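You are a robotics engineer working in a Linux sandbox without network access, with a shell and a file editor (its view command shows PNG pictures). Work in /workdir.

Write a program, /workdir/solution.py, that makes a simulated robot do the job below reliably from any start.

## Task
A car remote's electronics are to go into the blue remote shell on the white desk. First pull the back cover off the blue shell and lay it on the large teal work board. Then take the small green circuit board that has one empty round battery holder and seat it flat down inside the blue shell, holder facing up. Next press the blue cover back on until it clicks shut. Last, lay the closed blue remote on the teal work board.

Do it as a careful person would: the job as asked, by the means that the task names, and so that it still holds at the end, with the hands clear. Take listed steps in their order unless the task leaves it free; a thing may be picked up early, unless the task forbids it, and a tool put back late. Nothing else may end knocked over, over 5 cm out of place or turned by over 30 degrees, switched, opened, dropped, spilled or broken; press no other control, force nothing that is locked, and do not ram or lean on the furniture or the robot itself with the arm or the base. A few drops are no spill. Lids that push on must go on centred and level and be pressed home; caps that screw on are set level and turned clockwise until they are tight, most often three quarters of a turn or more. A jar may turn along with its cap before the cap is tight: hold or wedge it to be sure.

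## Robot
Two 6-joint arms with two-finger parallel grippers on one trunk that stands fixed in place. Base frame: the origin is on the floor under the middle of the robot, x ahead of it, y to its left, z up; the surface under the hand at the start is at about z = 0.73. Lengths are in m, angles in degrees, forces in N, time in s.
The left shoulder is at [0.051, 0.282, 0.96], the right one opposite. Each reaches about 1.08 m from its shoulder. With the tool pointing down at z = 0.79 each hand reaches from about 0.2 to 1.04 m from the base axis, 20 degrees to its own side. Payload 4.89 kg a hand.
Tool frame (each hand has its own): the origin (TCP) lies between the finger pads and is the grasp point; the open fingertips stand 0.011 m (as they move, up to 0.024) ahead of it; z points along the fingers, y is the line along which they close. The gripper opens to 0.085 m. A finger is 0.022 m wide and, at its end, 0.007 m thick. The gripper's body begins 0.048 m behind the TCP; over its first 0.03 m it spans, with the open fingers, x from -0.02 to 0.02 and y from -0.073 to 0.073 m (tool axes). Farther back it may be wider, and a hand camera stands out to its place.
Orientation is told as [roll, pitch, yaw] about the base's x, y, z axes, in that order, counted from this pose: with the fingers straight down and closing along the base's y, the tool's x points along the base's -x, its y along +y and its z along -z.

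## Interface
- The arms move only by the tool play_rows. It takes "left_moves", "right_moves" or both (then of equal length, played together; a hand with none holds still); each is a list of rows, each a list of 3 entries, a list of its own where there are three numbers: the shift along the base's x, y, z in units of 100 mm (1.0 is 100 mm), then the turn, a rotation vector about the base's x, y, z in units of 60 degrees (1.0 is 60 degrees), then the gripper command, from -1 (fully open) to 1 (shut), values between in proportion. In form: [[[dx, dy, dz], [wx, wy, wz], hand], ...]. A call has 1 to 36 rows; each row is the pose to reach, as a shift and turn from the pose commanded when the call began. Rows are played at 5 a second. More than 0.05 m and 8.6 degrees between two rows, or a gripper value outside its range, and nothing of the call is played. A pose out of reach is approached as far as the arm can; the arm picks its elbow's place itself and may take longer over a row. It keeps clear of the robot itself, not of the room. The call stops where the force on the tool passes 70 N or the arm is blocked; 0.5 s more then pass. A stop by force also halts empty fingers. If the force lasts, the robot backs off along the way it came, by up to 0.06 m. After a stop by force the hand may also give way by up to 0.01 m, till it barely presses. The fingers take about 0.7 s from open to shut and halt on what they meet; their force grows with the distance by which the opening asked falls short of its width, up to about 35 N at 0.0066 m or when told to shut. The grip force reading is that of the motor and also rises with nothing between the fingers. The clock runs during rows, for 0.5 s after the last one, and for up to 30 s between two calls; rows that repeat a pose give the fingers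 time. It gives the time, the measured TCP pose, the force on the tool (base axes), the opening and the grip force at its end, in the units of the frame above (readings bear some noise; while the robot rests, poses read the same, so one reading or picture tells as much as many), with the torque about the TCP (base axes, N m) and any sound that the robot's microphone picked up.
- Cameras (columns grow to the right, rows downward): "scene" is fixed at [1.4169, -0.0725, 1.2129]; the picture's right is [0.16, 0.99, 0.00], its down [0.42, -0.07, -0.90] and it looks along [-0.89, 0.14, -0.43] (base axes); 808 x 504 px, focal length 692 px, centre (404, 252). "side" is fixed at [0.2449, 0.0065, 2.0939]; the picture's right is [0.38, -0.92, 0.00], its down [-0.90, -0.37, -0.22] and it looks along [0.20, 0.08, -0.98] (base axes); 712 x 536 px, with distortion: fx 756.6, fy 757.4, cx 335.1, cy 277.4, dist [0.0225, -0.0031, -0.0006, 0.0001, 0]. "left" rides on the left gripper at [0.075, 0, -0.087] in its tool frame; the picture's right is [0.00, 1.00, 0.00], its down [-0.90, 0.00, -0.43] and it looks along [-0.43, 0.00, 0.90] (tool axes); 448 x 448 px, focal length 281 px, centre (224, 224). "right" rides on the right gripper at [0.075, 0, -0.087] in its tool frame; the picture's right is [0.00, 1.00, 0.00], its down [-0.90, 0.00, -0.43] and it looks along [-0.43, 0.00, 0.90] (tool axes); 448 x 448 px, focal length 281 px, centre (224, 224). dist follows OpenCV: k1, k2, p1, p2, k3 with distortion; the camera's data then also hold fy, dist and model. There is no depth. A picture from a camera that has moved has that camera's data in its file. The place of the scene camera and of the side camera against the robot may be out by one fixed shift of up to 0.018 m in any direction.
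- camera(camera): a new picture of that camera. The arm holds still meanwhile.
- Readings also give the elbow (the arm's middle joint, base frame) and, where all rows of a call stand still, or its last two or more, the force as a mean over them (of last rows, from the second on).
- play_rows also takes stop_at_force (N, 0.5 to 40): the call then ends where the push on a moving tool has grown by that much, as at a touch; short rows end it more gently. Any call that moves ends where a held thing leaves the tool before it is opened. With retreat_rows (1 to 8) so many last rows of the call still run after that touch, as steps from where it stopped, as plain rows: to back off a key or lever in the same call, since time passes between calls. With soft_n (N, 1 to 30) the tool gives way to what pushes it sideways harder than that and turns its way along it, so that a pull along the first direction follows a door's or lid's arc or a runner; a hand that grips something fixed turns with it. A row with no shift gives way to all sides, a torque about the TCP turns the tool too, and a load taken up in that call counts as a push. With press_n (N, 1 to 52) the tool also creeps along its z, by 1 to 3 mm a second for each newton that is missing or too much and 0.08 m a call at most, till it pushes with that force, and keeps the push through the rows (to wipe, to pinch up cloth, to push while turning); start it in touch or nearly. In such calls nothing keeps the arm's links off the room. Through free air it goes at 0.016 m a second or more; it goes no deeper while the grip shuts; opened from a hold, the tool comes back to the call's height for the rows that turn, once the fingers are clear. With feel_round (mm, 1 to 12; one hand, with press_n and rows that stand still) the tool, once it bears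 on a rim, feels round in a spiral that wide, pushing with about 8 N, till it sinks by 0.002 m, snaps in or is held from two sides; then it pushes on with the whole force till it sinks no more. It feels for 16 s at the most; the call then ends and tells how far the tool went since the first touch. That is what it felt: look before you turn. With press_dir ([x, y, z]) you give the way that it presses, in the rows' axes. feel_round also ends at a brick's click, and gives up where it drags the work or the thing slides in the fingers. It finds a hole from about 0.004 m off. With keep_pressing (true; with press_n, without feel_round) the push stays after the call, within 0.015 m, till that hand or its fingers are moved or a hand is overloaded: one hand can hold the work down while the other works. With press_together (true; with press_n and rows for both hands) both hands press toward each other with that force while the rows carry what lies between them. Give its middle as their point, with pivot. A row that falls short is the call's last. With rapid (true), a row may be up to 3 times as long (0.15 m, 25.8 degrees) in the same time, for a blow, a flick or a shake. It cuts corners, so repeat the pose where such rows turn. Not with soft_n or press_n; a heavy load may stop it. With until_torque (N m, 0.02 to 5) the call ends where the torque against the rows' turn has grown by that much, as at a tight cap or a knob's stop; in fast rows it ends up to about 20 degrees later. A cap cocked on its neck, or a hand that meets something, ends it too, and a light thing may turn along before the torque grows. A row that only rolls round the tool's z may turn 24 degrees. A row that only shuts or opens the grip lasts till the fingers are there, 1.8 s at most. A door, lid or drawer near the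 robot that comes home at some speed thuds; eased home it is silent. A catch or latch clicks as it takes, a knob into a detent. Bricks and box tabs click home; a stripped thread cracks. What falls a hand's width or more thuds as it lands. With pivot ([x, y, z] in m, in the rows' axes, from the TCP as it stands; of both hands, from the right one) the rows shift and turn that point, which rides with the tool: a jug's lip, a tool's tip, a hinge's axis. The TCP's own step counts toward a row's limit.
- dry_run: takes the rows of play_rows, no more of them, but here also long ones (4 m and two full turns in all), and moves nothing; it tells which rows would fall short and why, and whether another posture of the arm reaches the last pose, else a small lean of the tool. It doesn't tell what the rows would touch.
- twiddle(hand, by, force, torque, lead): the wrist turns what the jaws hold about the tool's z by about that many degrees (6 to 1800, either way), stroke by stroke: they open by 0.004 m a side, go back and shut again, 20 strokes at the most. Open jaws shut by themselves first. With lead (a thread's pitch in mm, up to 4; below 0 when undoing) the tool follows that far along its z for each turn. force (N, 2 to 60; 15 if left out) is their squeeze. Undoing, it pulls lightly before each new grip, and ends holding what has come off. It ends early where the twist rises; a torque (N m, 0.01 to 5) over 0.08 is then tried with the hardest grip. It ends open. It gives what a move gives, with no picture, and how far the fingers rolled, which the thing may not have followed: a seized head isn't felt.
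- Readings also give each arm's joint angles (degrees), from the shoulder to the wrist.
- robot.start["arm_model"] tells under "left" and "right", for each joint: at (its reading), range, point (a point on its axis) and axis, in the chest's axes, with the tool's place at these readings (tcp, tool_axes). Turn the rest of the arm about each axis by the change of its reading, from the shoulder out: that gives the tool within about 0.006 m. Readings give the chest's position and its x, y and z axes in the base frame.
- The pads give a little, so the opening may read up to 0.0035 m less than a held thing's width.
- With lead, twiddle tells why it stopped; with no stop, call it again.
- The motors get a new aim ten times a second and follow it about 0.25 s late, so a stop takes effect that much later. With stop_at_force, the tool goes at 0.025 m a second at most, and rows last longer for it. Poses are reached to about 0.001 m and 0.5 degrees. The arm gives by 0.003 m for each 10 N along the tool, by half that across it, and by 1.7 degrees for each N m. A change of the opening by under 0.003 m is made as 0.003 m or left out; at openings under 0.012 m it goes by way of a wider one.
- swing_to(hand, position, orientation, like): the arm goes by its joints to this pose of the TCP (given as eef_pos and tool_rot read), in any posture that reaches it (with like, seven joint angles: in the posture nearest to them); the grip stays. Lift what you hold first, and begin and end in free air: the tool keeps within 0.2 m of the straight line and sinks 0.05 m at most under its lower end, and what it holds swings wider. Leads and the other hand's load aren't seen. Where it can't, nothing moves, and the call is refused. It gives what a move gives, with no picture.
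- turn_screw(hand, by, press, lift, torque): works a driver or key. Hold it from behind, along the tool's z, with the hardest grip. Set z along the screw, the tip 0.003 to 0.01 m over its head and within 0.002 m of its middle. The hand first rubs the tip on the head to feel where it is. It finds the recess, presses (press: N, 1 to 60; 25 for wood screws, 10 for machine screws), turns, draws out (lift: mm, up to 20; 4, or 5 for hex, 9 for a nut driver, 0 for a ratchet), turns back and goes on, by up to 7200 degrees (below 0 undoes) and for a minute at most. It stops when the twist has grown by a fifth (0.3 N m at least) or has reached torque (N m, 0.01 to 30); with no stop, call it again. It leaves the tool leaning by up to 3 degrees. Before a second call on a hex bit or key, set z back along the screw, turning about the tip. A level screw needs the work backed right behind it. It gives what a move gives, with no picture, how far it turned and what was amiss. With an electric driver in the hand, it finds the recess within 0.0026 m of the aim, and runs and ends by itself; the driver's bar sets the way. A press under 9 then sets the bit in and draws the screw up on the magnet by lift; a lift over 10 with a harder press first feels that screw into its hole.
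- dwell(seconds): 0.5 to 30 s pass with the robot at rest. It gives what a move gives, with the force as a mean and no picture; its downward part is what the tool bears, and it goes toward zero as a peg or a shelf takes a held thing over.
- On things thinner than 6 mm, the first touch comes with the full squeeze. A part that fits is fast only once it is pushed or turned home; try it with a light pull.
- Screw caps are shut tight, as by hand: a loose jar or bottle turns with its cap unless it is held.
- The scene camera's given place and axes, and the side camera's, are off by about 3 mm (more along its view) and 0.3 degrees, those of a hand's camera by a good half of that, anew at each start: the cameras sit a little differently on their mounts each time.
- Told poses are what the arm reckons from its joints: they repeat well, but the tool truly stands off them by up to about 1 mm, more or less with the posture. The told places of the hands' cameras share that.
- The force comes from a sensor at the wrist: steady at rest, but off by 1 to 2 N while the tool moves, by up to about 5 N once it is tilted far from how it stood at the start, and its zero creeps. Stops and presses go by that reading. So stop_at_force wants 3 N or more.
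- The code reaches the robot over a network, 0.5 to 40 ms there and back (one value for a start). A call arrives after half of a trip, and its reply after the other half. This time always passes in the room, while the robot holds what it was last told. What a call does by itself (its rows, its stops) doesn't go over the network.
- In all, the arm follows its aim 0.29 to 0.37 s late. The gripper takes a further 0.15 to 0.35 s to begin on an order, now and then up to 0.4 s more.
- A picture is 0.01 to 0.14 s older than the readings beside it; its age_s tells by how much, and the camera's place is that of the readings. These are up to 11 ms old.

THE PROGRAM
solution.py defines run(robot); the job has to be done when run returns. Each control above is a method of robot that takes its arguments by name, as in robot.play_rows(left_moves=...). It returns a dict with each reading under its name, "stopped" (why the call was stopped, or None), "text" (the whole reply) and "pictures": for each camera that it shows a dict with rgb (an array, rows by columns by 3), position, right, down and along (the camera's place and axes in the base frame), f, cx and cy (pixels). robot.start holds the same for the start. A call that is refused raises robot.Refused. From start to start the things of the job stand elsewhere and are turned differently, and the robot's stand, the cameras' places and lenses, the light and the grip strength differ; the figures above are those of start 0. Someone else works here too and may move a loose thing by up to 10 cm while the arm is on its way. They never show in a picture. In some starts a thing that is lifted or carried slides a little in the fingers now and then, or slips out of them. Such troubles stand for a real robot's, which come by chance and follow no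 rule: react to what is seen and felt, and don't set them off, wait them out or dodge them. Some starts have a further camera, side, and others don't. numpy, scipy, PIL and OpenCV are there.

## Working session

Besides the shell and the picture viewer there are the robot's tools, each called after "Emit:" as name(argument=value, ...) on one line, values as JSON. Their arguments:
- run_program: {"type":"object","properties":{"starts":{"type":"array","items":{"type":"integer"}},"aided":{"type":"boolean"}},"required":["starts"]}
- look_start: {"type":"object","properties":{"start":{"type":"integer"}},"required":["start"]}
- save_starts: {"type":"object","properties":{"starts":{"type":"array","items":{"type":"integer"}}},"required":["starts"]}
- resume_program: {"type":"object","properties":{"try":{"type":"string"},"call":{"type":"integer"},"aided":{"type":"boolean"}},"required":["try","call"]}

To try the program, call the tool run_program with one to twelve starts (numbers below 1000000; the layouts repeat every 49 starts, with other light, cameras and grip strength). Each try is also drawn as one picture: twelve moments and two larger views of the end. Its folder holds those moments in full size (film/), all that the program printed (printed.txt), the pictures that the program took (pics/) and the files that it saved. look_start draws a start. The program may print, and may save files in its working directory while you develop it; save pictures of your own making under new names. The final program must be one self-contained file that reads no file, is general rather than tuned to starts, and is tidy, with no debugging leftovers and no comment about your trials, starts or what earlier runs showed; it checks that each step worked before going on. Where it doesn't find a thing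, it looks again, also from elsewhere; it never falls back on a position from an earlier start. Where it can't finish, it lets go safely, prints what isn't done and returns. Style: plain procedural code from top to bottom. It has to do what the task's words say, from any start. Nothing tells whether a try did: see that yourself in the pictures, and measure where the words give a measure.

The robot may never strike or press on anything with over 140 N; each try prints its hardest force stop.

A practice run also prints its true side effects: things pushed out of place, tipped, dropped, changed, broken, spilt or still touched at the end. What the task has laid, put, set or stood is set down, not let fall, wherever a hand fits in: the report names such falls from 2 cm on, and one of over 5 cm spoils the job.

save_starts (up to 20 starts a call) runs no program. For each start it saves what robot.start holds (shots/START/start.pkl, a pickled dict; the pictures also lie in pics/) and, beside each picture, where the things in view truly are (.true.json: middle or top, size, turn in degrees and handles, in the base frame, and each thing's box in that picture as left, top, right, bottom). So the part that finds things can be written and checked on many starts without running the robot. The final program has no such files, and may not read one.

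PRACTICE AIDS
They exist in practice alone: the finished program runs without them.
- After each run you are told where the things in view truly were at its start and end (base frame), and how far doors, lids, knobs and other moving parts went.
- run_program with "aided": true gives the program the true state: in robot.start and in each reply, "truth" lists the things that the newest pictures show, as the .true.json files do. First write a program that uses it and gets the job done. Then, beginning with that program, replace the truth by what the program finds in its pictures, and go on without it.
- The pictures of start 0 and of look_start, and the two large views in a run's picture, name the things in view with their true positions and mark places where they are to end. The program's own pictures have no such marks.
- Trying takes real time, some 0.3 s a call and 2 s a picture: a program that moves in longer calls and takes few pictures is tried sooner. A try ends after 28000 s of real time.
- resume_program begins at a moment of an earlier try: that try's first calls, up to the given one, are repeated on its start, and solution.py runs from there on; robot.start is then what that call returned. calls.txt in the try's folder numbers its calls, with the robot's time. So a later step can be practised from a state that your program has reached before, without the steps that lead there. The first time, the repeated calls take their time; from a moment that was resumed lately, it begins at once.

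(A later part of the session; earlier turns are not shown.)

```bash
cd /workdir/dev; wc -l src.py; cat src.py | sed -n 1,420p
```

```text
857 src.py
"""Opens the blue remote, seats the circuit board in it, closes it and lays it on the work board.

The hand cameras find the parts by colour and measure them by fitting their outlines; heights are
confirmed by touch. A pose is [x, y, z, yaw, pitch, roll], with the part's x axis towards its wide
end. For the shell and the cover, its origin is the middle of the assembled remote's underside.
"""
import cv2
import numpy as np
from scipy.ndimage import gaussian_filter1d, map_coordinates
from scipy.optimize import least_squares
from scipy.spatial.transform import Rotation

LEFT, RIGHT = 'left', 'right'
OTHER = {LEFT: RIGHT, RIGHT: LEFT}
UP = np.array([0.0, 0.0, 1.0])

DESK = 0.730                # height of the desk
BOARD = DESK + 0.012        # top of the work board
CARRY = DESK + 0.030        # underside of a carried part
REMOTE_TOP = 0.0157         # top of the cover over the remote's underside
RIM_TOP = 0.0085            # top of the shell's rim, on which the cover lies
SHELL_FLOOR = 0.006         # where the circuit board lies in the shell
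PCB_FACE = 0.0012           # thickness of the bare circuit board
HOLDER_X = 0.0158           # middle of the battery holder along the circuit board
CAMERA_X = 0.075            # distance of a hand camera from the tool's axis
OPEN_YAW, OPEN_PITCH = -55.0, 65.0  # how the right hand leans in under the left one
FULL_OPENING = 0.085
MAX_STEPS = 40              # the program gives up after so many steps, repeated ones included,
MAX_REPEATS = 4             # or when the same setback has come more often than this

# For each part: the hand that takes it, that hand's yaw against the part's, the grasp point along the part,
# its width there, the openings for touching and for passing it, the height touched and that of the gripping tips.
GRASPS = {
    'cover': {'hand': LEFT, 'turn': 180, 'x': 0.010, 'width': 0.0395, 'probe': 0.0, 'pass': 0.055,
              'top': REMOTE_TOP, 'tips': 0.0102},
    'shell': {'hand': LEFT, 'turn': 180, 'x': 0.021, 'width': 0.0393, 'probe': 0.028, 'pass': 0.055,
              'top': RIM_TOP, 'tips': 0.0012},
    'pcb': {'hand': RIGHT, 'turn': 0, 'x': HOLDER_X, 'width': 0.0248, 'probe': 0.028, 'pass': 0.033,
            'top': PCB_FACE, 'tips': PCB_FACE},
}
PARKING = {LEFT: np.array([0.52, 0.28, 0.98]), RIGHT: np.array([0.50, -0.42, 0.98])}
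LOOKOUTS = {LEFT: [(0.62, -0.05, 0), (0.60, 0.12, 0), (0.72, -0.10, 0), (0.52, -0.10, -60), (0.70, 0.20, -60)],
            RIGHT: [(0.62, -0.15, 0), (0.76, -0.24, 0), (0.62, -0.15, 90), (0.52, -0.26, 0), (0.70, 0.0, 0)]}

state = {}


class Setback(Exception):
    """A check failed: whatever is held is set down and the scene is looked at afresh."""


# ---------------------------------------------------------------- geometry

def wrap(angle):
    return (angle + 180.0) % 360.0 - 180.0


def heading(yaw):
    return np.array([np.cos(np.radians(yaw)), np.sin(np.radians(yaw)), 0.0])


def spin(yaw):
    return np.column_stack([heading(yaw), heading(yaw + 90), UP])


def rotation(yaw, pitch=0.0, roll=0.0):
    cos, sin = np.cos(np.radians([pitch, roll])), np.sin(np.radians([pitch, roll]))
    return spin(yaw) @ [[cos[0], sin[0] * sin[1], sin[0] * cos[1]],
                        [0.0, cos[1], -sin[1]],
                        [-sin[0], cos[0] * sin[1], cos[0] * cos[1]]]


def tool_axes(yaw, pitch=0.0, roll=0.0):
    return rotation(yaw, pitch, roll) * [-1.0, 1.0, -1.0]


def level(point, yaw):
    return np.array([*point[:3], yaw, 0.0, 0.0])


def raised(pose, height):
    return pose + [0.0, 0.0, height, 0.0, 0.0, 0.0]


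def tilt(pose):
    return np.linalg.norm(pose[4:])


def to_base(pose, points):
    return np.asarray(points) @ rotation(*pose[3:]).T + pose[:3]


def apart(a, b, distance, angle):
    return np.linalg.norm(a[:2] - b[:2]) > distance or abs(wrap(a[3] - b[3])) > angle


def contour(half, levels, channel):
    """Edge points of a symmetric outline, given by half of its corners and its (height, inset) levels in mm.

    The channel is one whose value falls outwards across the edge.
    """
    corners = np.array(half) / 1000
    corners = np.vstack([corners * [1, -1], corners[::-1]])
    points, tangents = [], []
    for a, b in zip(corners, np.roll(corners, -1, axis=0)):
        length = np.linalg.norm(b - a)
        count = max(1, int(length / 0.002))
        for share in (np.arange(count) + 1) / (count + 1):
            points.append([*(a + share * (b - a)), 0.0])
            tangents.append([*((b - a) / length), 0.0])
    outward = np.cross(tangents, UP)
    rings = np.array([points + (height * UP - inset * outward) / 1000 for height, inset in levels])
    return {'corners': corners, 'rings': rings, 'tangents': np.array(tangents), 'channel': channel}


MODELS = {
    'pcb': [contour([(-33.9, 10), (3.5, 15.5), (28, 14.55), (33.5, 8)], [(0, 0), (1.2, 0)], 'green'),
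            contour([(10.9, 1.3), (12.2, 3.6), (14.5, 4.9), (17.1, 4.9), (19.4, 3.6), (20.7, 1.3)],
                    [(1.5, 0)], 'red')],
    'cover': [contour([(-37.6, 7), (-37, 10), (-35.2, 12.8), (-32.5, 14.5), (-29.5, 15.2), (2, 19.4), (6, 19.65),
                       (27, 18.5), (30.5, 17.8), (33.6, 15.8), (36.2, 12.7), (37.6, 9.3), (37.9, 6)],
                      [(8.7, 0.6), (13, 0.05), (15, 0.45)], 'blue'),
              contour([(-30, 11), (-26, 11)], [(15.7, 0)], 'red')],
    'shell': [contour([(-35.1, 11.1), (3.8, 16.9), (29, 15.9), (35.1, 9.1)], [(8.5, 0)], 'cavity')],
}
COLOUR = {'pcb': 'green', 'cover': 'blue', 'shell': 'blue'}
NAME = {'pcb': 'the circuit board', 'cover': 'the cover', 'shell': 'the shell'}


# ---------------------------------------------------------------- pictures

def desk_white(rgb):
    """The colour of the white desk in a picture that shows much of it."""
    high, low = rgb.max(-1), rgb.min(-1)
    return np.median(rgb[(low > 0.62 * high) & (high < 254) & (high > 0.6 * np.percentile(high, 90))], axis=0)


def develop(shot, white, shift):
    """A picture's camera, corrected by shift, and the colour channels in which the parts stand out."""
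    rgb = (shot['rgb'] / white).astype(np.float32)
    red, green, blue = np.moveaxis(rgb, -1, 0)
    high, low = rgb.max(-1), rgb.min(-1)
    axes = np.column_stack([shot['right'], shot['down'], shot['along']])
    yaw = np.degrees(np.arctan2(axes[1, 0], axes[0, 0])) - 90
    return {'origin': shot['position'] + spin(yaw) @ shift, 'axes': axes, 'yaw': yaw, 'f': shot['f'],
            'centre': np.array([shot['cx'], shot['cy']]) - 0.5,
            'bright': high + 0.1,
            'red': red,
            'green': green - 0.5 * (red + blue),
            'blue': blue - 1.35 * green + 0.35 * red,
            'board': np.minimum(green - red, 4 * (blue - green)) / (high + 0.1) - 0.13,
            'desk': np.minimum(low / (high + 0.02) - 0.72, low - 0.5),
            'cavity': -0.3 * (low + 0.02) / (high + 0.02) - 0.1 * np.log(red + green + 0.1)}


def project(pic, points):
    rays = (points - pic['origin']) @ pic['axes']
    return pic['centre'] + pic['f'] * rays[..., :2] / np.maximum(rays[..., 2:], 0.01)


def top_view(pic, image, z, step):
    """The image as a map of the plane at height z, and the base position of each of its cells."""
    height = pic['origin'][2] - z
    middle = pic['origin'] + pic['axes'][:, 2] * height / -pic['axes'][2, 2]
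    span = np.arange(-height, height, step)
    cells = np.stack(np.broadcast_arrays(middle[0] + span, middle[1] + span[:, None], z), axis=-1)
    return cv2.remap(image, project(pic, cells).astype(np.float32), None, cv2.INTER_LINEAR), cells


def find_edges(pic, pose, outline, reach):
    """Looks for the outline within reach of its place: model points, edge pixels, normals and which are clear."""
    pixels = project(pic, to_base(pose, outline['rings']))
    along = project(pic, to_base(pose, outline['rings'][0] + 0.001 * outline['tangents'])) - pixels[0]
    along /= np.linalg.norm(along, axis=1, keepdims=True)
    normals = along[:, ::-1] * [-1, 1]
    index = np.arange(len(normals))
    ring = (pixels * normals).sum(-1).argmax(0)
    points, pixels = outline['rings'][ring, index], pixels[ring, index]

    reach = max(2.0, reach * pic['f'] / np.linalg.norm(pose[:3] - pic['origin']))
    steps = np.arange(-reach - 3, reach + 3.1, 0.25)
    lines = pixels[:, None] + steps[:, None] * normals[:, None]
    profiles = np.mean([map_coordinates(pic[outline['channel']], (lines + side * along[:, None]).T[::-1],
                                        order=1, mode='nearest').T for side in (-1.2, 0, 1.2)], axis=0)
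    slopes = -4 * gaussian_filter1d(profiles, 3, axis=1, order=1)[:, 11:-11]
    best = slopes[:, 1:-1].argmax(1) + 1
    before, peak, after = (slopes[index, best + k] for k in (-1, 0, 1))
    offsets = steps[11 + best] + 0.125 * (before - after) / np.minimum(before - 2 * peak + after, -1e-9)
    inside = (np.abs(pixels - pic['centre']) < pic['centre'] - 3).all(1)
    clear = inside & (peak > np.maximum(before, after)) & (peak > max(0.01, 0.25 * np.percentile(peak, 70)))
    return points, pixels + offsets[:, None] * normals, normals, clear


def fit(pics, part, guess, reach, slack=0.008, may_tilt=False):
    """Fits a part's model to pictures; its height may differ from the guess by about slack.

    Returns the pose and the share of the model that the worst of the pictures bears out.
    """
    pose = np.array(guess, float) if may_tilt else level(guess, guess[3])
    units = np.array([0.001, 0.001, min(0.001, slack), 1.0, may_tilt, may_tilt])
    for reach in reach * np.array([1.0] * may_tilt + [1.0, 0.5, 0.25, 0.0]):
        edges = [(pic, k, *find_edges(pic, pose, outline, reach))
                 for pic in pics for k, outline in enumerate(MODELS[part])]

        def misses(x):
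            # x[6:] lets each outline appear a little fatter or thinner, as blur makes it
            moved = pose + x[:6] * units
            axes = rotation(*moved[3:]).T
            return [(((found - project(pic, points @ axes + moved[:3])) * normals).sum(1) - x[6 + k])[clear]
                    for pic, k, points, found, normals, clear in edges]

        def cost(x):
            moved = pose + x[:6] * units
            return np.concatenate(misses(x) + [[(moved[2] - guess[2]) / slack], moved[4:] / 10, x[6:], 0.01 * x])

        x = least_squares(cost, np.zeros(6 + len(MODELS[part])), loss='soft_l1', f_scale=0.3, max_nfev=8).x
        shares = [np.sum(np.abs(miss) < 1.0) / len(edge[2]) for miss, edge in zip(misses(x), edges)]
        pose = pose + x[:6] * units
    return pose, np.average(np.reshape(shares, (len(pics), -1)), 1, [3, 1][:len(MODELS[part])]).min()


def likely_places(pic, part, z):
    """Rough poses of the patches that are most like the part in colour and shape."""
    step, size = 0.0015, 71
    plane = z + MODELS[part][0]['rings'][-1, 0, 2]
    view, cells = top_view(pic, np.clip(pic[COLOUR[part]] / pic['bright'], 0, 0.2), plane, step)
    yaws = np.arange(0, 360, 10)
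    scores = []
    for yaw in yaws:
        body = np.zeros((size, size), np.uint8)
        corners = MODELS[part][0]['corners'] @ spin(yaw)[:2, :2].T / step + size // 2
        cv2.fillConvexPoly(body, np.round(corners * 16).astype(np.int32), 1, shift=4)
        border = cv2.dilate(body, cv2.getStructuringElement(cv2.MORPH_ELLIPSE, (11, 11))) - body
        scores.append(cv2.filter2D(view, -1, body / body.sum() - border / border.sum(),
                                   borderType=cv2.BORDER_CONSTANT))
    score, turn = np.max(scores, axis=0), np.argmax(scores, axis=0)
    places = []
    while len(places) < 3 and score.max() > 0.04:
        cell = np.unravel_index(score.argmax(), score.shape)
        places.append(level([*cells[cell][:2], z], yaws[turn[cell]]))
        score[np.linalg.norm(cells - cells[cell], axis=-1) < 0.035] = 0
    return places


def detect(pic, part, z=DESK + 0.002):
    """The part's pose in the picture, or None."""
    def best_fit(name, place):
        fits = [fit([pic], name, level(place, place[3] + turn), 0.005) for turn in (0, 180)]
        if max(share for _, share in fits) < 0.85:
            fits += [fit([pic], name, level([*pose[:2], z], pose[3]), 0.005, may_tilt=True) for pose, _ in fits]
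        return max(fits, key=lambda result: result[1])

    for place in likely_places(pic, part, z):
        pose, share = best_fit(part, place)
        # from afar the cover also passes for the shell's cavity, but not the other way round
        if share > 0.65 and abs(pose[2] - z) < 0.035 and not (part == 'shell' and best_fit('cover', place)[1] > 0.85):
            return pose
    return None


def shell_around(pics, pcb):
    """The pose of the shell if the circuit board lies flat down inside it, else None."""
    shell, share = fit(pics, 'shell', raised(pcb, -SHELL_FLOOR), 0.002, slack=0.001)
    cavity = MODELS['shell'][0]['corners'].astype(np.float32) * 1000
    corners = (to_base(pcb, np.pad(MODELS['pcb'][0]['corners'], ((0, 0), (0, 1)))) - shell[:3]) @ spin(shell[3])
    overhang = -min(cv2.pointPolygonTest(cavity, (x, y), True) for x, y, _ in corners * 1000) / 1000
    flat = not tilt(pcb) and pcb[2] - shell[2] < SHELL_FLOOR + 0.0018 and abs(pcb[2] - DESK - SHELL_FLOOR) < 0.003
    return shell if share > 0.72 and overhang < 0.0004 and flat else None


def free_room(pic, surface, z):
    """For each cell of a map of the desk or the work board, the distance to anything but that bare surface."""
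    step = 0.002
    view, cells = top_view(pic, cv2.GaussianBlur(pic[surface], (0, 0), 1.5), z, step)
    bare = cv2.morphologyEx((view > 0).astype(np.uint8), cv2.MORPH_CLOSE, np.ones((3, 3), np.uint8))
    return cv2.distanceTransform(np.pad(bare, 1), cv2.DIST_L2, 5)[1:-1, 1:-1] * step, cells


def board_share(pic, pose):
    """The share of the cover's close surroundings that is work board."""
    outline = MODELS['cover'][0]
    points = to_base(pose, outline['rings'][0] + 0.009 * np.cross(outline['tangents'], UP))
    return np.mean(map_coordinates(pic['board'], project(pic, points).T[::-1], order=1, cval=-1) > -0.03)


# ---------------------------------------------------------------- moving

def tcp(hand):
    return np.array(state['readings'][hand + '_eef_pos'])


def attitude(hand):
    """The tool's yaw, pitch and roll; the yaw counts on past half a turn, as the wrist does."""
    roll, pitch, yaw = state['readings'][hand + '_tool_rot']
    return np.array([state['yaw'][hand] + wrap(yaw - state['yaw'][hand]), pitch, roll])


def opening(hand):
    return state['readings'][hand + '_gripper_width']


def leaning():
    return attitude(RIGHT)[1] > OPEN_PITCH - 10


def tip_length(width):
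    """How far the fingertips stand ahead of the TCP at this opening."""
    return np.interp(width, [0, 0.02, 0.032, 0.04, 0.06, 0.085], [0.0239, 0.0241, 0.0233, 0.0223, 0.0187, 0.0108])


def middle_yaw(hand, place):
    """The yaw at which the wrist is in the middle of its range, with the tool pointing down at this place."""
    side = 1 if hand == LEFT else -1
    dx, dy = place[0] - 0.06, place[1] - side * 0.42
    return np.degrees(np.arctan2(dy, dx) + side * np.arcsin(0.134 / np.hypot(dx, dy)))


def reachable(hand, place, yaw):
    middle = middle_yaw(hand, place)
    return middle + np.clip(wrap(yaw - middle), -172, 172)


def play(hand, rows, **options):
    """Plays (shift, turn) rows, checks that nothing was lost or hit, and tells whether a touch ended them."""
    command = 1 - 2 * state['opening'][hand] / FULL_OPENING
    moves = [[(10 * shift).tolist(), (turn / 60).tolist(), command] for shift, turn in rows]
    reply = state['readings'] = state['robot'].play_rows(**{hand + '_moves': moves}, **options)
    state['yaw'][hand] = attitude(hand)[0]
    state['heard'] += ' '.join(line for line in reply['text'].splitlines() if line.startswith('heard'))
    touched = 'changed by as much' in (reply['stopped'] or '')
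    if reply['stopped'] and not touched:
        raise Setback(reply['stopped'])
    for side, held in state['held'].items():
        if opening(side) < 0.012:
            raise Setback(NAME[held['part']] + ' slipped out of the fingers')
    return touched


def move(hand, position, yaw=None, pitch=0.0, roll=0.0, step=0.04, rest=2, **options):
    """Moves in a straight line, keeping the attitude if no yaw is given, and tells whether it met something."""
    for _ in range(4):
        angles = attitude(hand)
        shift = position - tcp(hand)
        turn = np.zeros(3) if yaw is None else [yaw, pitch, roll] - angles
        count = int(max(1, np.ceil(np.linalg.norm(shift) / step), np.ceil(np.linalg.norm(turn) / 8)))
        most = 20 if np.linalg.norm(turn) > 160 else 34
        shares = np.minimum(np.arange(1, count + rest + 1) / count, 1)[:most if count > most else None]
        turns = Rotation.from_matrix([tool_axes(*(angles + share * turn)) @ tool_axes(*angles).T for share in shares])
        if play(hand, zip(np.outer(shares, shift), turns.as_rotvec(degrees=True)), **options):
            return True
        if count <= most:
            break
    return False


def rise(hand, height, step=0.01):
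    move(hand, tcp(hand) + height * UP, step=step, rest=0)


def feel(hand, position, step=0.001):
    """Creeps towards the position and tells whether the hand touched something on the way."""
    return move(hand, position, step=step, rest=0, stop_at_force=3)


def touch_down(hand, depth):
    return feel(hand, tcp(hand) - depth * UP)


def hold_still(hand, **options):
    play(hand, np.zeros((5, 2, 3)), **options)


def set_fingers(hand, width):
    state['opening'][hand] = width
    hold_still(hand)


def park(hand):
    if np.linalg.norm(tcp(hand) - PARKING[hand]) > 0.02:
        if tcp(hand)[2] < DESK + 0.12:
            move(hand, np.append(tcp(hand)[:2], DESK + 0.13), step=0.02, rest=0)
        state['opening'][hand] = FULL_OPENING
        move(hand, PARKING[hand], 0.0, rest=0)


# ---------------------------------------------------------------- looking

def picture(hand):
    shot = state['robot'].camera(camera=hand)['pictures'][hand]
    if hand not in state['white']:
        state['white'][hand] = desk_white(shot['rgb'].astype(np.float32))
    return develop(shot, state['white'][hand], state['camera shift'][hand])


def survey(hand, lookout):
    x, y, yaw = lookout
    state['opening'][hand] = FULL_OPENING
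    move(hand, np.array([x, y, DESK + 0.27]), yaw, 15.0)
    return picture(hand)


def view(hand, pose, yaw, z, ahead, side=0.0):
    """A picture with the TCP at height z, in which the pose lies so far ahead of the camera and to its side."""
    place = np.append(pose[:2], z) + spin(yaw) @ [CAMERA_X - ahead, side, 0.0]
    move(hand, place, yaw, step=0.025 if hand in state['held'] else 0.04)
    return picture(hand)


def measure(hand, part, guess, turn):
    """Triangulates a part from three close views, following it if it has moved: pose and pictures, or None."""
    state['opening'][hand] = FULL_OPENING
    for _ in range(3):
        yaw = reachable(hand, guess, guess[3] + turn)
        z = np.clip(guess[2], DESK, BOARD) + 0.07
        pics = [view(hand, guess, yaw, z, 0.025)]
        found = detect(pics[0], part, np.clip(guess[2], DESK - RIM_TOP, BOARD))
        if found is None:
            return None
        if not apart(found, guess, 0.015, 10):
            pics += [view(hand, found, yaw, z, ahead, side) for ahead, side in ((0.03, 0.05), (0.09, 0.0))]
```

```bash
cd /workdir/dev; sed -n 420,900p src.py
```

```text
            pics += [view(hand, found, yaw, z, ahead, side) for ahead, side in ((0.03, 0.05), (0.09, 0.0))]
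            pose, share = max((fit(pics, part, start, 0.006, 0.02, may_tilt=True)
                               for start in (found, level(found, found[3]))), key=lambda result: result[1])
            if tilt(pose) < 3:
                pose, share = fit(pics, part, pose, 0.002, slack=0.02)
            if share > 0.55:
                return pose, pics
        guess = found
    return None


def locate(hand, part, turn=None):
    """Measures a part where it was last seen, or else searches the desk for it: its pose and two pictures."""
    if not leaning():
        park(OTHER[hand])
    for lookout in [None] + LOOKOUTS[hand]:
        guess = state['last seen'].pop(part, None) if lookout is None else detect(survey(hand, lookout), part)
        if guess is None:
            continue
        state['first seen'].setdefault(part, guess)
        result = measure(hand, part, guess, GRASPS[part]['turn'] if turn is None else turn)
        if result is not None:
            state['last seen'][part] = result[0]
            return result
    raise Setback(NAME[part] + ' is not to be seen')


def locate_for_grasp(hand, part):
    """The part's pose. Until a grasp has worked, views from two sides also show how far the camera is off."""
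    if hand in state['calibrated']:
        return locate(hand, part)[0]
    pose = state['last seen'].get(part)
    if pose is None:
        pose = locate(hand, part)[0]
    turn = GRASPS[part]['turn']
    aside = -120 if wrap(pose[3] + turn - middle_yaw(hand, pose)) > 0 else 120
    for _ in range(3):
        other, other_pics = locate(hand, part, turn + aside)
        pose, pics = locate(hand, part, turn)
        axes, other_axes = spin(pics[0]['yaw'])[:2, :2], spin(other_pics[0]['yaw'])[:2, :2]
        error = np.linalg.lstsq(axes - other_axes, (pose - other)[:2], rcond=None)[0]
        if np.linalg.norm(state['camera shift'][hand][:2] - error) < 0.007 and not apart(pose, other, 0.015, 2):
            state['camera shift'][hand][:2] -= error
            pose[:2] -= axes @ error
            return pose
    raise Setback(NAME[part] + ' does not lie still')


def free_place(hand, surface, near):
    """A pose with room around it on the desk or on the work board, as close to near as can be."""
    z, wanted = (BOARD, 0.08) if surface == 'board' else (DESK, 0.06)
    for lookout in LOOKOUTS[hand][1::-1] if surface == 'board' else LOOKOUTS[hand][:2]:
        room, cells = free_room(survey(hand, lookout), surface, z)
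        room[(np.abs(cells[..., 0] - 0.60) > 0.17) | (np.abs(cells[..., 1] - 0.03) > 0.3)] = 0
        merit = 10 * np.minimum(room, wanted) - np.linalg.norm(cells[..., :2] - near[:2], axis=-1)
        cell = np.unravel_index(merit.argmax(), room.shape)
        if room[cell] > 0.045:
            return level(cells[cell], 180.0)
    raise Setback('there is no free place on the ' + surface)


# ---------------------------------------------------------------- handling parts

def offset_in_hand(hand, pose):
    """The position of a pose in the tool's frame, and its yaw against the tool's."""
    return (pose[:3] - tcp(hand)) @ tool_axes(*attitude(hand)), wrap(pose[3] - attitude(hand)[0])


def carried_pose(hand):
    """Where the held part should be by the arm's readings."""
    offset, turn = state['held'][hand]['offset']
    return level(tcp(hand) + tool_axes(*attitude(hand)) @ offset, attitude(hand)[0] + turn)


def lowest_point(hand):
    bare_cover = state['held'][hand]['part'] == 'cover' and state['open']
    return carried_pose(hand)[2] + (RIM_TOP if bare_cover else 0.0)


def seen_in_hand(hand):
    """Where the held part is by the hand's camera, which also shows whether it has slid."""
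    held, pic, guess = state['held'][hand], picture(hand), carried_pose(hand)
    guess[2] = (pic['origin'] + pic['axes'] @ held['from camera'])[2]
    pose, share = fit([pic], held['part'], guess, 0.003, slack=0.00001)
    if share < 0.45:
        raise Setback(NAME[held['part']] + ' sits askew in the fingers')
    held['offset'] = offset_in_hand(hand, pose)
    return pose


def close_on(hand, part, pose):
    """Shuts the fingers on a part that lies at this pose, and opens them again if the width is not the part's."""
    before = state['opening'][hand]
    set_fingers(hand, 0.0)
    if abs(opening(hand) - GRASPS[part]['width']) > 0.0025:
        set_fingers(hand, before)
        state['calibrated'].discard(hand)
        raise Setback('the fingers have no proper hold of ' + NAME[part])
    state['held'][hand] = {'part': part, 'offset': offset_in_hand(hand, pose)}
    state['set down'].discard(part)


def slide_clear(part, pose):
    """Slides a part away from what is in the fingers' way, by a light press on its middle."""
    grasp = GRASPS[part]
    hand = grasp['hand']
    rise(hand, 0.05)
    on_board = abs(pose[2] - BOARD) < 0.003 or (part == 'cover' and abs(pose[2] + RIM_TOP - BOARD) < 0.0015)
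    way = (free_place(hand, 'board' if on_board and not tilt(pose) else 'desk', pose) - pose)[:3] * [1, 1, 0]
    way *= 0.04 / np.linalg.norm(way)
    top = to_base(pose, [0.0, 0.0, grasp['top']]) + tip_length(0.0) * UP
    state['opening'][hand] = 0.0
    move(hand, top + 0.03 * UP, reachable(hand, top, pose[3] + grasp['turn']))
    if feel(hand, top + 0.008 * UP, step=0.003) or touch_down(hand, 0.016):
        move(hand, tcp(hand) + way, step=0.003, press_n=5)
        state['last seen'][part] = pose + [*way, 0.0, 0.0, 0.0]
    rise(hand, 0.04)
    raise Setback('the fingers had no room beside ' + NAME[part])


def pick(part, pose, twist=0.0):
    """Feels for the part's top and for room beside it, grips it and lifts it to the carrying height."""
    grasp = GRASPS[part]
    hand, turn, normal = grasp['hand'], grasp['turn'] + twist, rotation(*pose[3:])[:, 2]
    point = to_base(pose, [grasp['x'], 0.0, grasp['top'] + tip_length(grasp['probe'])])
    yaw = reachable(hand, point, pose[3] + turn)
    roll, pitch, _ = [pose[5], pose[4], 0.0] @ spin(turn)
    state['opening'][hand] = grasp['probe']
    move(hand, point + 0.028 * normal, yaw, pitch, roll, step=0.015, rest=5)
    if not (feel(hand, point + 0.009 * normal, step=0.003) or feel(hand, point - 0.009 * normal)):
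        raise Setback(NAME[part] + ' is no longer under the fingers')
    error = (tcp(hand) - point) @ normal
    if error > (0.004 if hand in state['calibrated'] else 0.008):
        slide_clear(part, pose)
    if hand not in state['calibrated']:
        # the touch tells the true height, and with it the camera's error in height
        state['camera shift'][hand][2] += error
        pose = raised(pose, error)

    if grasp['tips'] < grasp['top']:
        tips = point + (error - tip_length(grasp['probe']) - grasp['top'] + grasp['tips']) * normal
        move(hand, tcp(hand) + 0.015 * normal, rest=0)
        set_fingers(hand, grasp['pass'])
        lowest = tips + tip_length(grasp['pass']) * normal
        short = 0.0
        if feel(hand, lowest + 0.005 * normal, step=0.003) or feel(hand, lowest):
            short = max(0.0, (tcp(hand) - lowest) @ normal) + 0.0007
        if short > 0.0035:
            slide_clear(part, pose)
        move(hand, tips + (tip_length(grasp['width']) + short) * normal)

    close_on(hand, part, pose)
    state['calibrated'].add(hand)
    state['last seen'].pop(part, None)
    pic = picture(hand)
    state['held'][hand]['from camera'] = (pose[:3] - pic['origin']) @ pic['axes']
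    move(hand, tcp(hand) + max(0.008, CARRY - lowest_point(hand)) * UP, yaw, step=0.006, rest=0)


def carry(hand, pose, step=0.02):
    """Brings the held part to this pose."""
    offset, turn = state['held'][hand]['offset']
    yaw = reachable(hand, pose, pose[3] - turn)
    move(hand, pose[:3] - tool_axes(yaw) @ offset, yaw, step=step)


def carry_over(hand, pose):
    """Brings the held part over this pose, at its present height."""
    carry(hand, level([*pose[:2], carried_pose(hand)[2]], pose[3]))


def release(hand):
    part = state['held'].pop(hand)['part']
    set_fingers(hand, max(GRASPS[part]['pass'], opening(hand) + 0.008))
    rise(hand, 0.035)


def put_down(hand):
    """Sets the held part down at its resting place."""
    part = state['held'][hand]['part']
    if lowest_point(hand) < CARRY - 0.003:
        rise(hand, CARRY - lowest_point(hand), step=0.006)
    carry_over(hand, state['rest'][part])
    if not touch_down(hand, carried_pose(hand)[2] - (DESK - RIM_TOP - 0.005)):
        raise Setback('nothing bears ' + NAME[part])
    pose = carried_pose(hand)
    release(hand)
    state['last seen'][part] = pose
    if part != 'shell' or pose[2] < DESK + 0.002:
        state['set down'].add(part)


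def sight_shell(hand, filled):
    """Measures the shell from both sides, while the hand carries a part low over the desk."""
    marker, lift = ('pcb', SHELL_FLOOR) if filled else ('shell', 0.0)
    guess, z = state['last seen']['shell'], tcp(hand)[2]
    for _ in range(3):
        yaw = reachable(hand, guess, guess[3] - state['held'][hand]['offset'][1])
        near = np.sign((tcp(hand) - guess[:3]) @ heading(yaw + 90)) or 1.0
        pics = [view(hand, guess, yaw, z, 0.035, side) for side in (0.055 * near, -0.055 * near)]
        found = [pose for pose in (detect(pic, marker, guess[2] + lift) for pic in pics) if pose is not None]
        if not found:
            break
        pose, share = fit(pics, marker, found[-1], 0.004, slack=0.02)
        if share > 0.55 and not apart(pose, guess, 0.015, 10):
            shell = shell_around(pics, pose) if filled else pose
            if shell is None:
                break
            state['last seen']['shell'] = shell
            return shell
        guess = raised(found[-1], -lift)
    del state['last seen']['shell']
    state['seated'] = False
    raise Setback('the shell is not as it was left')


def fit_onto(hand, shell, height):
    """Lines the held part up with the shell, lowers it till it touches at about this height in it, and lets go."""
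    target = raised(shell, height + 0.004)
    carry_over(hand, target)
    carry(hand, target, step=0.005)
    for attempt in range(8):
        # small moves scatter by a few tenths of a millimetre, so each one is checked and the demand eased
        if not apart(seen_in_hand(hand), target, 0.0004 + 0.00005 * attempt, 0.5 + 0.05 * attempt):
            break
        carry(hand, target)
    else:
        raise Setback('the part does not line up with the shell')
    if not touch_down(hand, 0.009):
        raise Setback('the shell is no longer under the hand')
    part = state['held'][hand]['part']
    release(hand)
    state['last seen'][part] = raised(shell, height)


def take_over():
    """The left hand takes the shell from the leaning right hand, whose fingers reach too low to set it down."""
    if 'cover' not in state['set down']:
        # a fallen cover may lean on the shell or lie in its place
        move(RIGHT, state['meeting point'] + 0.05 * heading(OPEN_YAW), step=0.005)
        state['rest']['shell'] = free_place(LEFT, 'desk', carried_pose(RIGHT))
    shell, grasp = carried_pose(RIGHT), GRASPS['shell']
    point = to_base(shell, [grasp['x'], 0.0, grasp['tips'] + tip_length(grasp['width'])])
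    state['opening'][LEFT] = grasp['pass']
    move(LEFT, point + 0.045 * UP, OPEN_YAW)
    move(LEFT, point, OPEN_YAW, step=0.008, stop_at_force=8)
    close_on(LEFT, 'shell', shell)


def withdraw():
    """The leaning right hand lets go and backs out the way it came."""
    state['held'].pop(RIGHT, None)
    set_fingers(RIGHT, 0.06)
    move(RIGHT, tcp(RIGHT) - 0.08 * tool_axes(OPEN_YAW, OPEN_PITCH)[:, 2], step=0.02, rest=0)
    park(RIGHT)


def empty_hands():
    """Sets down whatever the hands hold."""
    if leaning() and RIGHT in state['held']:
        if state['open'] and state['held'].get(LEFT, {}).get('part') == 'cover':
            put_down(LEFT)
        if LEFT not in state['held']:
            take_over()
    if leaning():
        withdraw()
    for hand in list(state['held']):
        put_down(hand)


def recover():
    """After a setback: forgets what has slipped out, sets down the rest and lifts the hands clear."""
    state['readings'] = state['robot'].dwell(seconds=1.5)
    state['held'] = {hand: held for hand, held in state['held'].items() if opening(hand) > 0.012}
    for hand in (LEFT, RIGHT):
        if hand not in state['held'] and tcp(hand)[2] < DESK + 0.08 and not (hand == RIGHT and leaning()):
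            move(hand, np.append(tcp(hand)[:2], DESK + 0.09), step=0.01, rest=0)
    empty_hands()


# ---------------------------------------------------------------- the steps of the job

def open_remote():
    """The left hand lifts the remote by its cover, the right one grips the shell, and the left one pulls."""
    home = locate(LEFT, 'cover')[0]
    spot = free_place(LEFT, 'board', home)
    home = locate_for_grasp(LEFT, 'cover')
    state['rest'].update(cover=home, shell=home)
    state['set down'].clear()
    state['laid'] = False
    pick('cover', home)
    x, y = np.clip(state['first seen']['cover'][:2], [0.52, -0.14], [0.64, -0.02])
    carry(LEFT, level([x, y, CARRY], OPEN_YAW + 180))
    remote = seen_in_hand(LEFT)

    axes = tool_axes(OPEN_YAW, OPEN_PITCH)
    upper_corner = tip_length(0.04) * axes[:, 2] + 0.011 * axes[:, 0]
    point = to_base(remote, [0.005, 0.0, 0.005]) - upper_corner
    state['opening'][RIGHT] = 0.06
    move(RIGHT, point - 0.09 * axes[:, 2] + 0.06 * UP, OPEN_YAW, OPEN_PITCH, rest=0)
    move(RIGHT, point - 0.05 * axes[:, 2], OPEN_YAW, OPEN_PITCH)
    if move(RIGHT, point, OPEN_YAW, OPEN_PITCH, step=0.005, stop_at_force=8):
        raise Setback('something is in the way of the right hand')
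    move(RIGHT, point, OPEN_YAW, OPEN_PITCH)
    state['meeting point'] = point
    close_on(RIGHT, 'shell', remote)

    state['heard'] = ''
    for _ in range(8):
        play(LEFT, [(lift * UP, np.zeros(3)) for lift in (0.001, 0.002, 0.003, 0.003, 0.003)])
        gap = carried_pose(LEFT)[2] - carried_pose(RIGHT)[2]
        if 'pop' in state['heard'] or (gap > 0.007 and abs(state['readings']['left_contact_force'][2]) < 2.5):
            break
    else:
        raise Setback('the cover does not come off')
    state['open'], state['rest']['cover'] = True, spot
    rise(LEFT, 0.008 - gap)
    move(LEFT, tcp(LEFT) - 0.05 * heading(OPEN_YAW), step=0.015, rest=0)
    empty_hands()


def lay_on_board():
    """Checks that the cover, alone or on the remote, has been laid on the work board; if not, lays it there."""
    cover, pics = locate(LEFT, 'cover')
    if 'cover' in state['set down'] and board_share(pics[0], cover) > 0.8:
        state['open'] = bool(cover[2] < BOARD - RIM_TOP / 2)
        state['laid'] = True
        return
    state['rest']['cover'] = free_place(LEFT, 'board', cover)
    pick('cover', locate_for_grasp(LEFT, 'cover'))
    put_down(LEFT)


def set_shell_down():
    """Checks that a shell that has fallen lies flat on the desk; if not, picks it up and sets it down so."""
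    shell = locate(LEFT, 'shell')[0]
    if not tilt(shell) and abs(shell[2] - DESK) < 0.002:
        state['set down'].add('shell')
        return
    state['rest']['shell'] = free_place(LEFT, 'desk', shell)
    pick('shell', locate_for_grasp(LEFT, 'shell'))
    put_down(LEFT)


def seat_pcb():
    """Checks whether the circuit board lies flat in the shell; if not, takes it by its holder and puts it there."""
    pcb, pics = locate(RIGHT, 'pcb')
    if 'pcb' in state['rest'] and pcb[2] > DESK + 0.003:
        shell = shell_around(pics, pcb)
        if shell is not None:
            state['last seen']['shell'], state['seated'] = shell, True
            return
        # it may have come to lie on the rim, where it hides the shell
        shell = state['last seen'].setdefault('shell', raised(pcb, -RIM_TOP))
    else:
        shell = locate(RIGHT, 'shell')[0]
    pcb = locate_for_grasp(RIGHT, 'pcb')
    state['rest'].setdefault('pcb', pcb)
    # the holder is round, so the hand may take it a little twisted to keep its wrist in range
    twist = min(range(-20, 21, 2), key=lambda twist: 0.1 * abs(twist) + max(
        162, *(abs(wrap(pose[3] + twist - middle_yaw(RIGHT, pose))) for pose in (pcb, shell))))
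    pick('pcb', pcb, twist)
    fit_onto(RIGHT, sight_shell(RIGHT, filled=False), RIM_TOP - PCB_FACE)


def close_remote():
    """Sets the cover on the shell and presses on its middle till it snaps shut."""
    cover = locate_for_grasp(LEFT, 'cover')
    state['laid'] = False
    pick('cover', cover)
    shell = sight_shell(LEFT, filled=True)
    state['heard'] = ''
    fit_onto(LEFT, shell, 0.002)
    cover = locate(LEFT, 'cover')[0]
    if tilt(cover) or not -0.003 < cover[2] - shell[2] < 0.005 or apart(cover, shell, 0.002, 3):
        raise Setback('the cover does not lie square on the shell')

    middle = to_base(cover, [0.0, 0.0, REMOTE_TOP + tip_length(0.0)])
    set_fingers(LEFT, 0.0)
    move(LEFT, middle + 0.005 * UP, step=0.01)
    if not touch_down(LEFT, 0.009):
        raise Setback('the cover is no longer under the fingers')
    for force in range(8, 53, 4):
        if 'snap' not in state['heard']:
            hold_still(LEFT, press_n=force)
    rise(LEFT, 0.05, step=0.003)
    if 'snap' not in state['heard'] or 'pop' in state['heard'].split('snap')[-1]:
        raise Setback('the cover has not snapped shut')
    state['open'] = False


def steps_left():
    assembled = state['seated'] and not state['open']
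    fallen = state['open'] and not state['seated'] and 'shell' not in state['set down']
    steps = [(not assembled and not state['open'], open_remote, 'pull the cover off'),
             (not assembled and not state['laid'], lay_on_board, 'lay the cover on the work board'),
             (fallen, set_shell_down, 'set the shell down'),
             (not state['seated'], seat_pcb, 'seat the circuit board'),
             (not assembled, close_remote, 'press the cover on'),
             (not assembled or not state['laid'], lay_on_board, 'lay the remote on the work board')]
    return [(step, words) for due, step, words in steps if due]


def let_go_and_park():
    """Leaves the hands empty and clear of everything, whatever has happened."""
    for hand in (LEFT, RIGHT):
        try:
            if state['held'].pop(hand, None):
                touch_down(hand, 0.06)
                set_fingers(hand, 0.055)
            if hand == RIGHT and leaning():
                withdraw()
            park(hand)
        except (Setback, state['robot'].Refused) as trouble:
            print('The', hand, 'hand could not be parked:', trouble)


def run(robot):
    state.update({'robot': robot, 'readings': robot.start, 'heard': '', 'yaw': {LEFT: 0.0, RIGHT: 0.0},
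                  'opening': {LEFT: FULL_OPENING, RIGHT: FULL_OPENING}, 'white': {}, 'calibrated': set(),
                  'camera shift': {LEFT: np.zeros(3), RIGHT: np.zeros(3)}, 'first seen': {}, 'last seen': {},
                  'held': {}, 'rest': {}, 'set down': set(), 'open': False, 'seated': False, 'laid': False})
    setbacks, upset = [], False
    for _ in range(MAX_STEPS):
        try:
            if upset:
                recover()
                upset = False
            if not steps_left() or any(setbacks.count(text) > MAX_REPEATS for text in setbacks):
                break
            steps_left()[0][0]()
        except (Setback, robot.Refused) as trouble:
            print('Setback:', trouble)
            setbacks.append(str(trouble))
            upset = True
    let_go_and_park()
    left = [words for _, words in steps_left()]
    print('Not done: ' + '; '.join(left) if left else 'The closed remote lies on the work board.')
```

```bash
cd /workdir/dev; cat wrap.py; cat inject.py; cat t6.py; cat t2.py; cat ed.py; cat build.py
```

```text
# ======== development wrapper
np.set_printoptions(precision=1, suppress=True, linewidth=200)
_T = {'cover': 'remote back cover', 'pcb': "grey remote's circuit board", 'shell': 'new remote shell'}
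_D = {'n': 0}
def _true(part):
    T = {t['name']: t for t in state['readings'].get('truth', [])}
    t = T.get(_T[part])
    if t is None: return None
    c = np.array(t['centre'], float)
    if part == 'shell':
        c[:2] = T["blue remote's front shell"]['top'][:2] if "blue remote's front shell" in T else c[:2] + 0.007 * heading(t['yaw'])[:2]
    c[2] = t['foot_top_z'][1] - REMOTE_TOP if part == 'cover' else t['foot_top_z'][0]
    return level(c, t['yaw']), t['tilt']
def _mm(p): return np.array([p[0] * 1e3, p[1] * 1e3, p[2] * 1e3, wrap(p[3])])
_print = print
def _say(*a):
    with open('log.txt', 'a') as f: _print('%.0f p%d' % (state['readings']['time_s'], _D['n']), *a, file=f)
def print(*a):
    _say('**', *a); 'drop' in str(a) or _print(' '.join(map(str, a))[:70])
def _cmp(part, pose):
    t = _true(part)
    return '%s %s' % (part, _mm(pose)) + (' T%s' % pose[4:] if tilt(pose) else '') + ('' if t is None else ' err %s tilt %s' % (_mm(pose - t[0]), t[1]))
def _hook(name, after):
    f = globals()[name]
    def g(*a, **k):
        r = f(*a, **k); after(r, *a, **k); return r
    globals()[name] = g
_hook('picture', lambda r, *a: _D.update(n=_D['n'] + 1))
_hook('locate_for_grasp', lambda r, h, p: _say('grasp', _cmp(p, r), 'shift', state['camera shift'][h] * 1e3))
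_hook('measure', lambda r, h, p, *a: r is None and _say('not measured', p))
_hook('pick', lambda r, p, *a: _say('picked', _cmp(p, carried_pose(GRASPS[p]['hand'])), 'w %.1f' % (opening(GRASPS[p]['hand']) * 1e3)))
_hook('sight_shell', lambda r, *a, **k: _say('sight', _cmp('shell', r)))
_hook('seen_in_hand', lambda r, h: _say('held', _cmp(state['held'][h]['part'], r)))
_hook('free_place', lambda r, h, s, *a: _say('free', s, _mm(r)))
_hook('board_share', lambda r, pic, p: _say('board %.2f' % r, _cmp('cover', p)))
_hook('fit_onto', lambda r, h, *a: _say('placed z %.1f' % (tcp(h)[2] * 1e3 - 35), *['%s %s %s' % (p, _mm(_true(p)[0]), _true(p)[1]) for p in _T if _true(p)]))
def _around(r, pics, pcb):
    shell, share = fit(pics, 'shell', raised(pcb, -SHELL_FLOOR), 0.002, slack=0.001)
    _say('around', r is not None, '%.2f' % share, _mm(pcb - shell), 'z %.1f' % (pcb[2] * 1e3), pcb[4:], _true('pcb') and _true('pcb')[1])
_hook('shell_around', _around)
def _play(r, h, rows, **k):
    heard = [l for l in state['readings']['text'].splitlines() if l.startswith('heard')]
    if heard: _say(heard, k, 'F', _D.get('F'))
    _D['F'] = state['readings'][h + '_contact_force']
_hook('play', _play)

# ======== drops for testing the recovery
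_real_play = play
_I = {'n': 0, 'rng': None}
def play(hand, rows, **options):
    rows = list(rows)
    if _I['rng'] is None: _I['rng'] = np.random.default_rng(int(abs(state['readings']['left_eef_pos'][0]) * 1e4) + SEED)
    rng = _I['rng']; length = np.linalg.norm(rows[-1][0][:2]) + 0.3 * abs(rows[-1][0][2]) + np.linalg.norm(rows[-1][1]) / 1500
    held = state['held'].get(hand)
    if held and not (hand == RIGHT and leaning()) and not options and _I['n'] < DROPS and rng.random() < RATE[held['part']] * length:
        k = int(rng.integers(0, max(1, len(rows) - 2))); _I['n'] += 1
        w = opening(hand) + 0.012
        rows = (rows + rows[-1:] * 3)[:k + 3]
        moves = [[(10 * s).tolist(), (t / 60).tolist(), 1.0 if j < k else 1 - 2 * w / FULL_OPENING] for j, (s, t) in enumerate(rows)]
        state['readings'] = state['robot'].play_rows(**{hand + '_moves': moves}); state['yaw'][hand] = attitude(hand)[0]
        state['readings'] = state['robot'].play_rows(**{hand + '_moves': [[[0, 0, 0], [0, 0, 0], 1.0]] * 4})
        _say('DROP', held['part'], 'open' if state['open'] else '', tcp(hand) * 1e3, *['%s %s %s' % (p, _mm(_true(p)[0]), _true(p)[1]) for p in _T if _true(p)])
        raise Setback('drop %d %s' % (_I['n'], held['part']))
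    return _real_play(hand, rows, **options)
SEED, DROPS, RATE = 0, 7, {'cover': 3.0, 'shell': 8.0, 'pcb': 5.0}
MAX_STEPS = 50
import sys,json,glob,time; sys.path.insert(0,'/workdir/dev')
from src import *
np.set_printoptions(precision=1,suppress=True,linewidth=200)
def shot(f):
    j=json.load(open(f[:-4]+'.json')); j={k:(np.array(v) if isinstance(v,list) else v) for k,v in j.items()}; j['rgb']=cv2.imread(f)[...,::-1]; return j
def P(run,n,hand='left',shift=np.zeros(3)):
    fs=sorted(glob.glob(f'/workdir/runs/{run}/pics/*_{hand}.png')); w=desk_white(shot(fs[1])['rgb'].astype(np.float32))
    return develop(shot(f'/workdir/runs/{run}/pics/{n:03d}_{hand}.png'),w,shift)
mm=lambda p: None if p is None else p*[1e3,1e3,1e3,1,1,1]
if __name__=='__main__':
  for run,ns in [('023_start17',(315,317)),('023_start4',(551,553))]:
    pics=[P(run,n) for n in ns]
    for p in pics:
        t=time.time(); d=detect(p,'cover',0.73); print(run,mm(d),time.time()-t)
        if d is not None: 
            for st in (d,level(d,d[3])): r=fit(pics,'cover',st,0.006,0.02,True); print('    ',mm(r[0]),r[1])
from t1 import *
import sys
names=sys.argv[1].split(','); part=sys.argv[2]; idx=[int(a) for a in sys.argv[3].split(',')] if len(sys.argv)>3 else None
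for name in names:
    ok=0;n=0
    for run in RUNS:
        for i,f in enumerate(files(run,name)):
            if idx and i not in idx: continue
            d=load(f); p=pic(run,d); t=true(d,part)
            z=DESK+0.002 if t is None or name.startswith('survey') else {'cover':t[3][1]-0.0157,'pcb':t[3][0],'shell':t[3][0]}[part]
            pose=detect(p,part,z); u=None if t is None else project(p,t[0])
            vis=t is not None and (np.abs(u-224)<200).all()
            hit=pose is not None and t is not None and np.linalg.norm(pose[:2]-t[0][:2])<0.014 and abs(wrap(pose[3]-t[1]))<6
            n+=vis; ok+=hit and vis
            if pose is not None and not hit: print('  FALSE',f[-28:],pose,t)
            elif vis and not hit: print('  miss',f[-28:],u.round())
    print(part,name,ok,'/',n)
s=open('/workdir/dev/src.py').read()
def rep(a,b,n=1):
    global s
    assert s.count(a)==n,(a,s.count(a))
    s=s.replace(a,b)
def between(a,b,new):
    global s
    i=s.index(a); j=s.index(b,i); s=s[:i]+new+s[j:]
def save(): open('/workdir/dev/src.py','w').write(s)
import sys
s=open('/workdir/dev/src.py').read()
for f in sys.argv[1:]: s+=open('/workdir/dev/'+f).read()
open('/workdir/solution.py','w').write(s); compile(s,'s','exec')
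```

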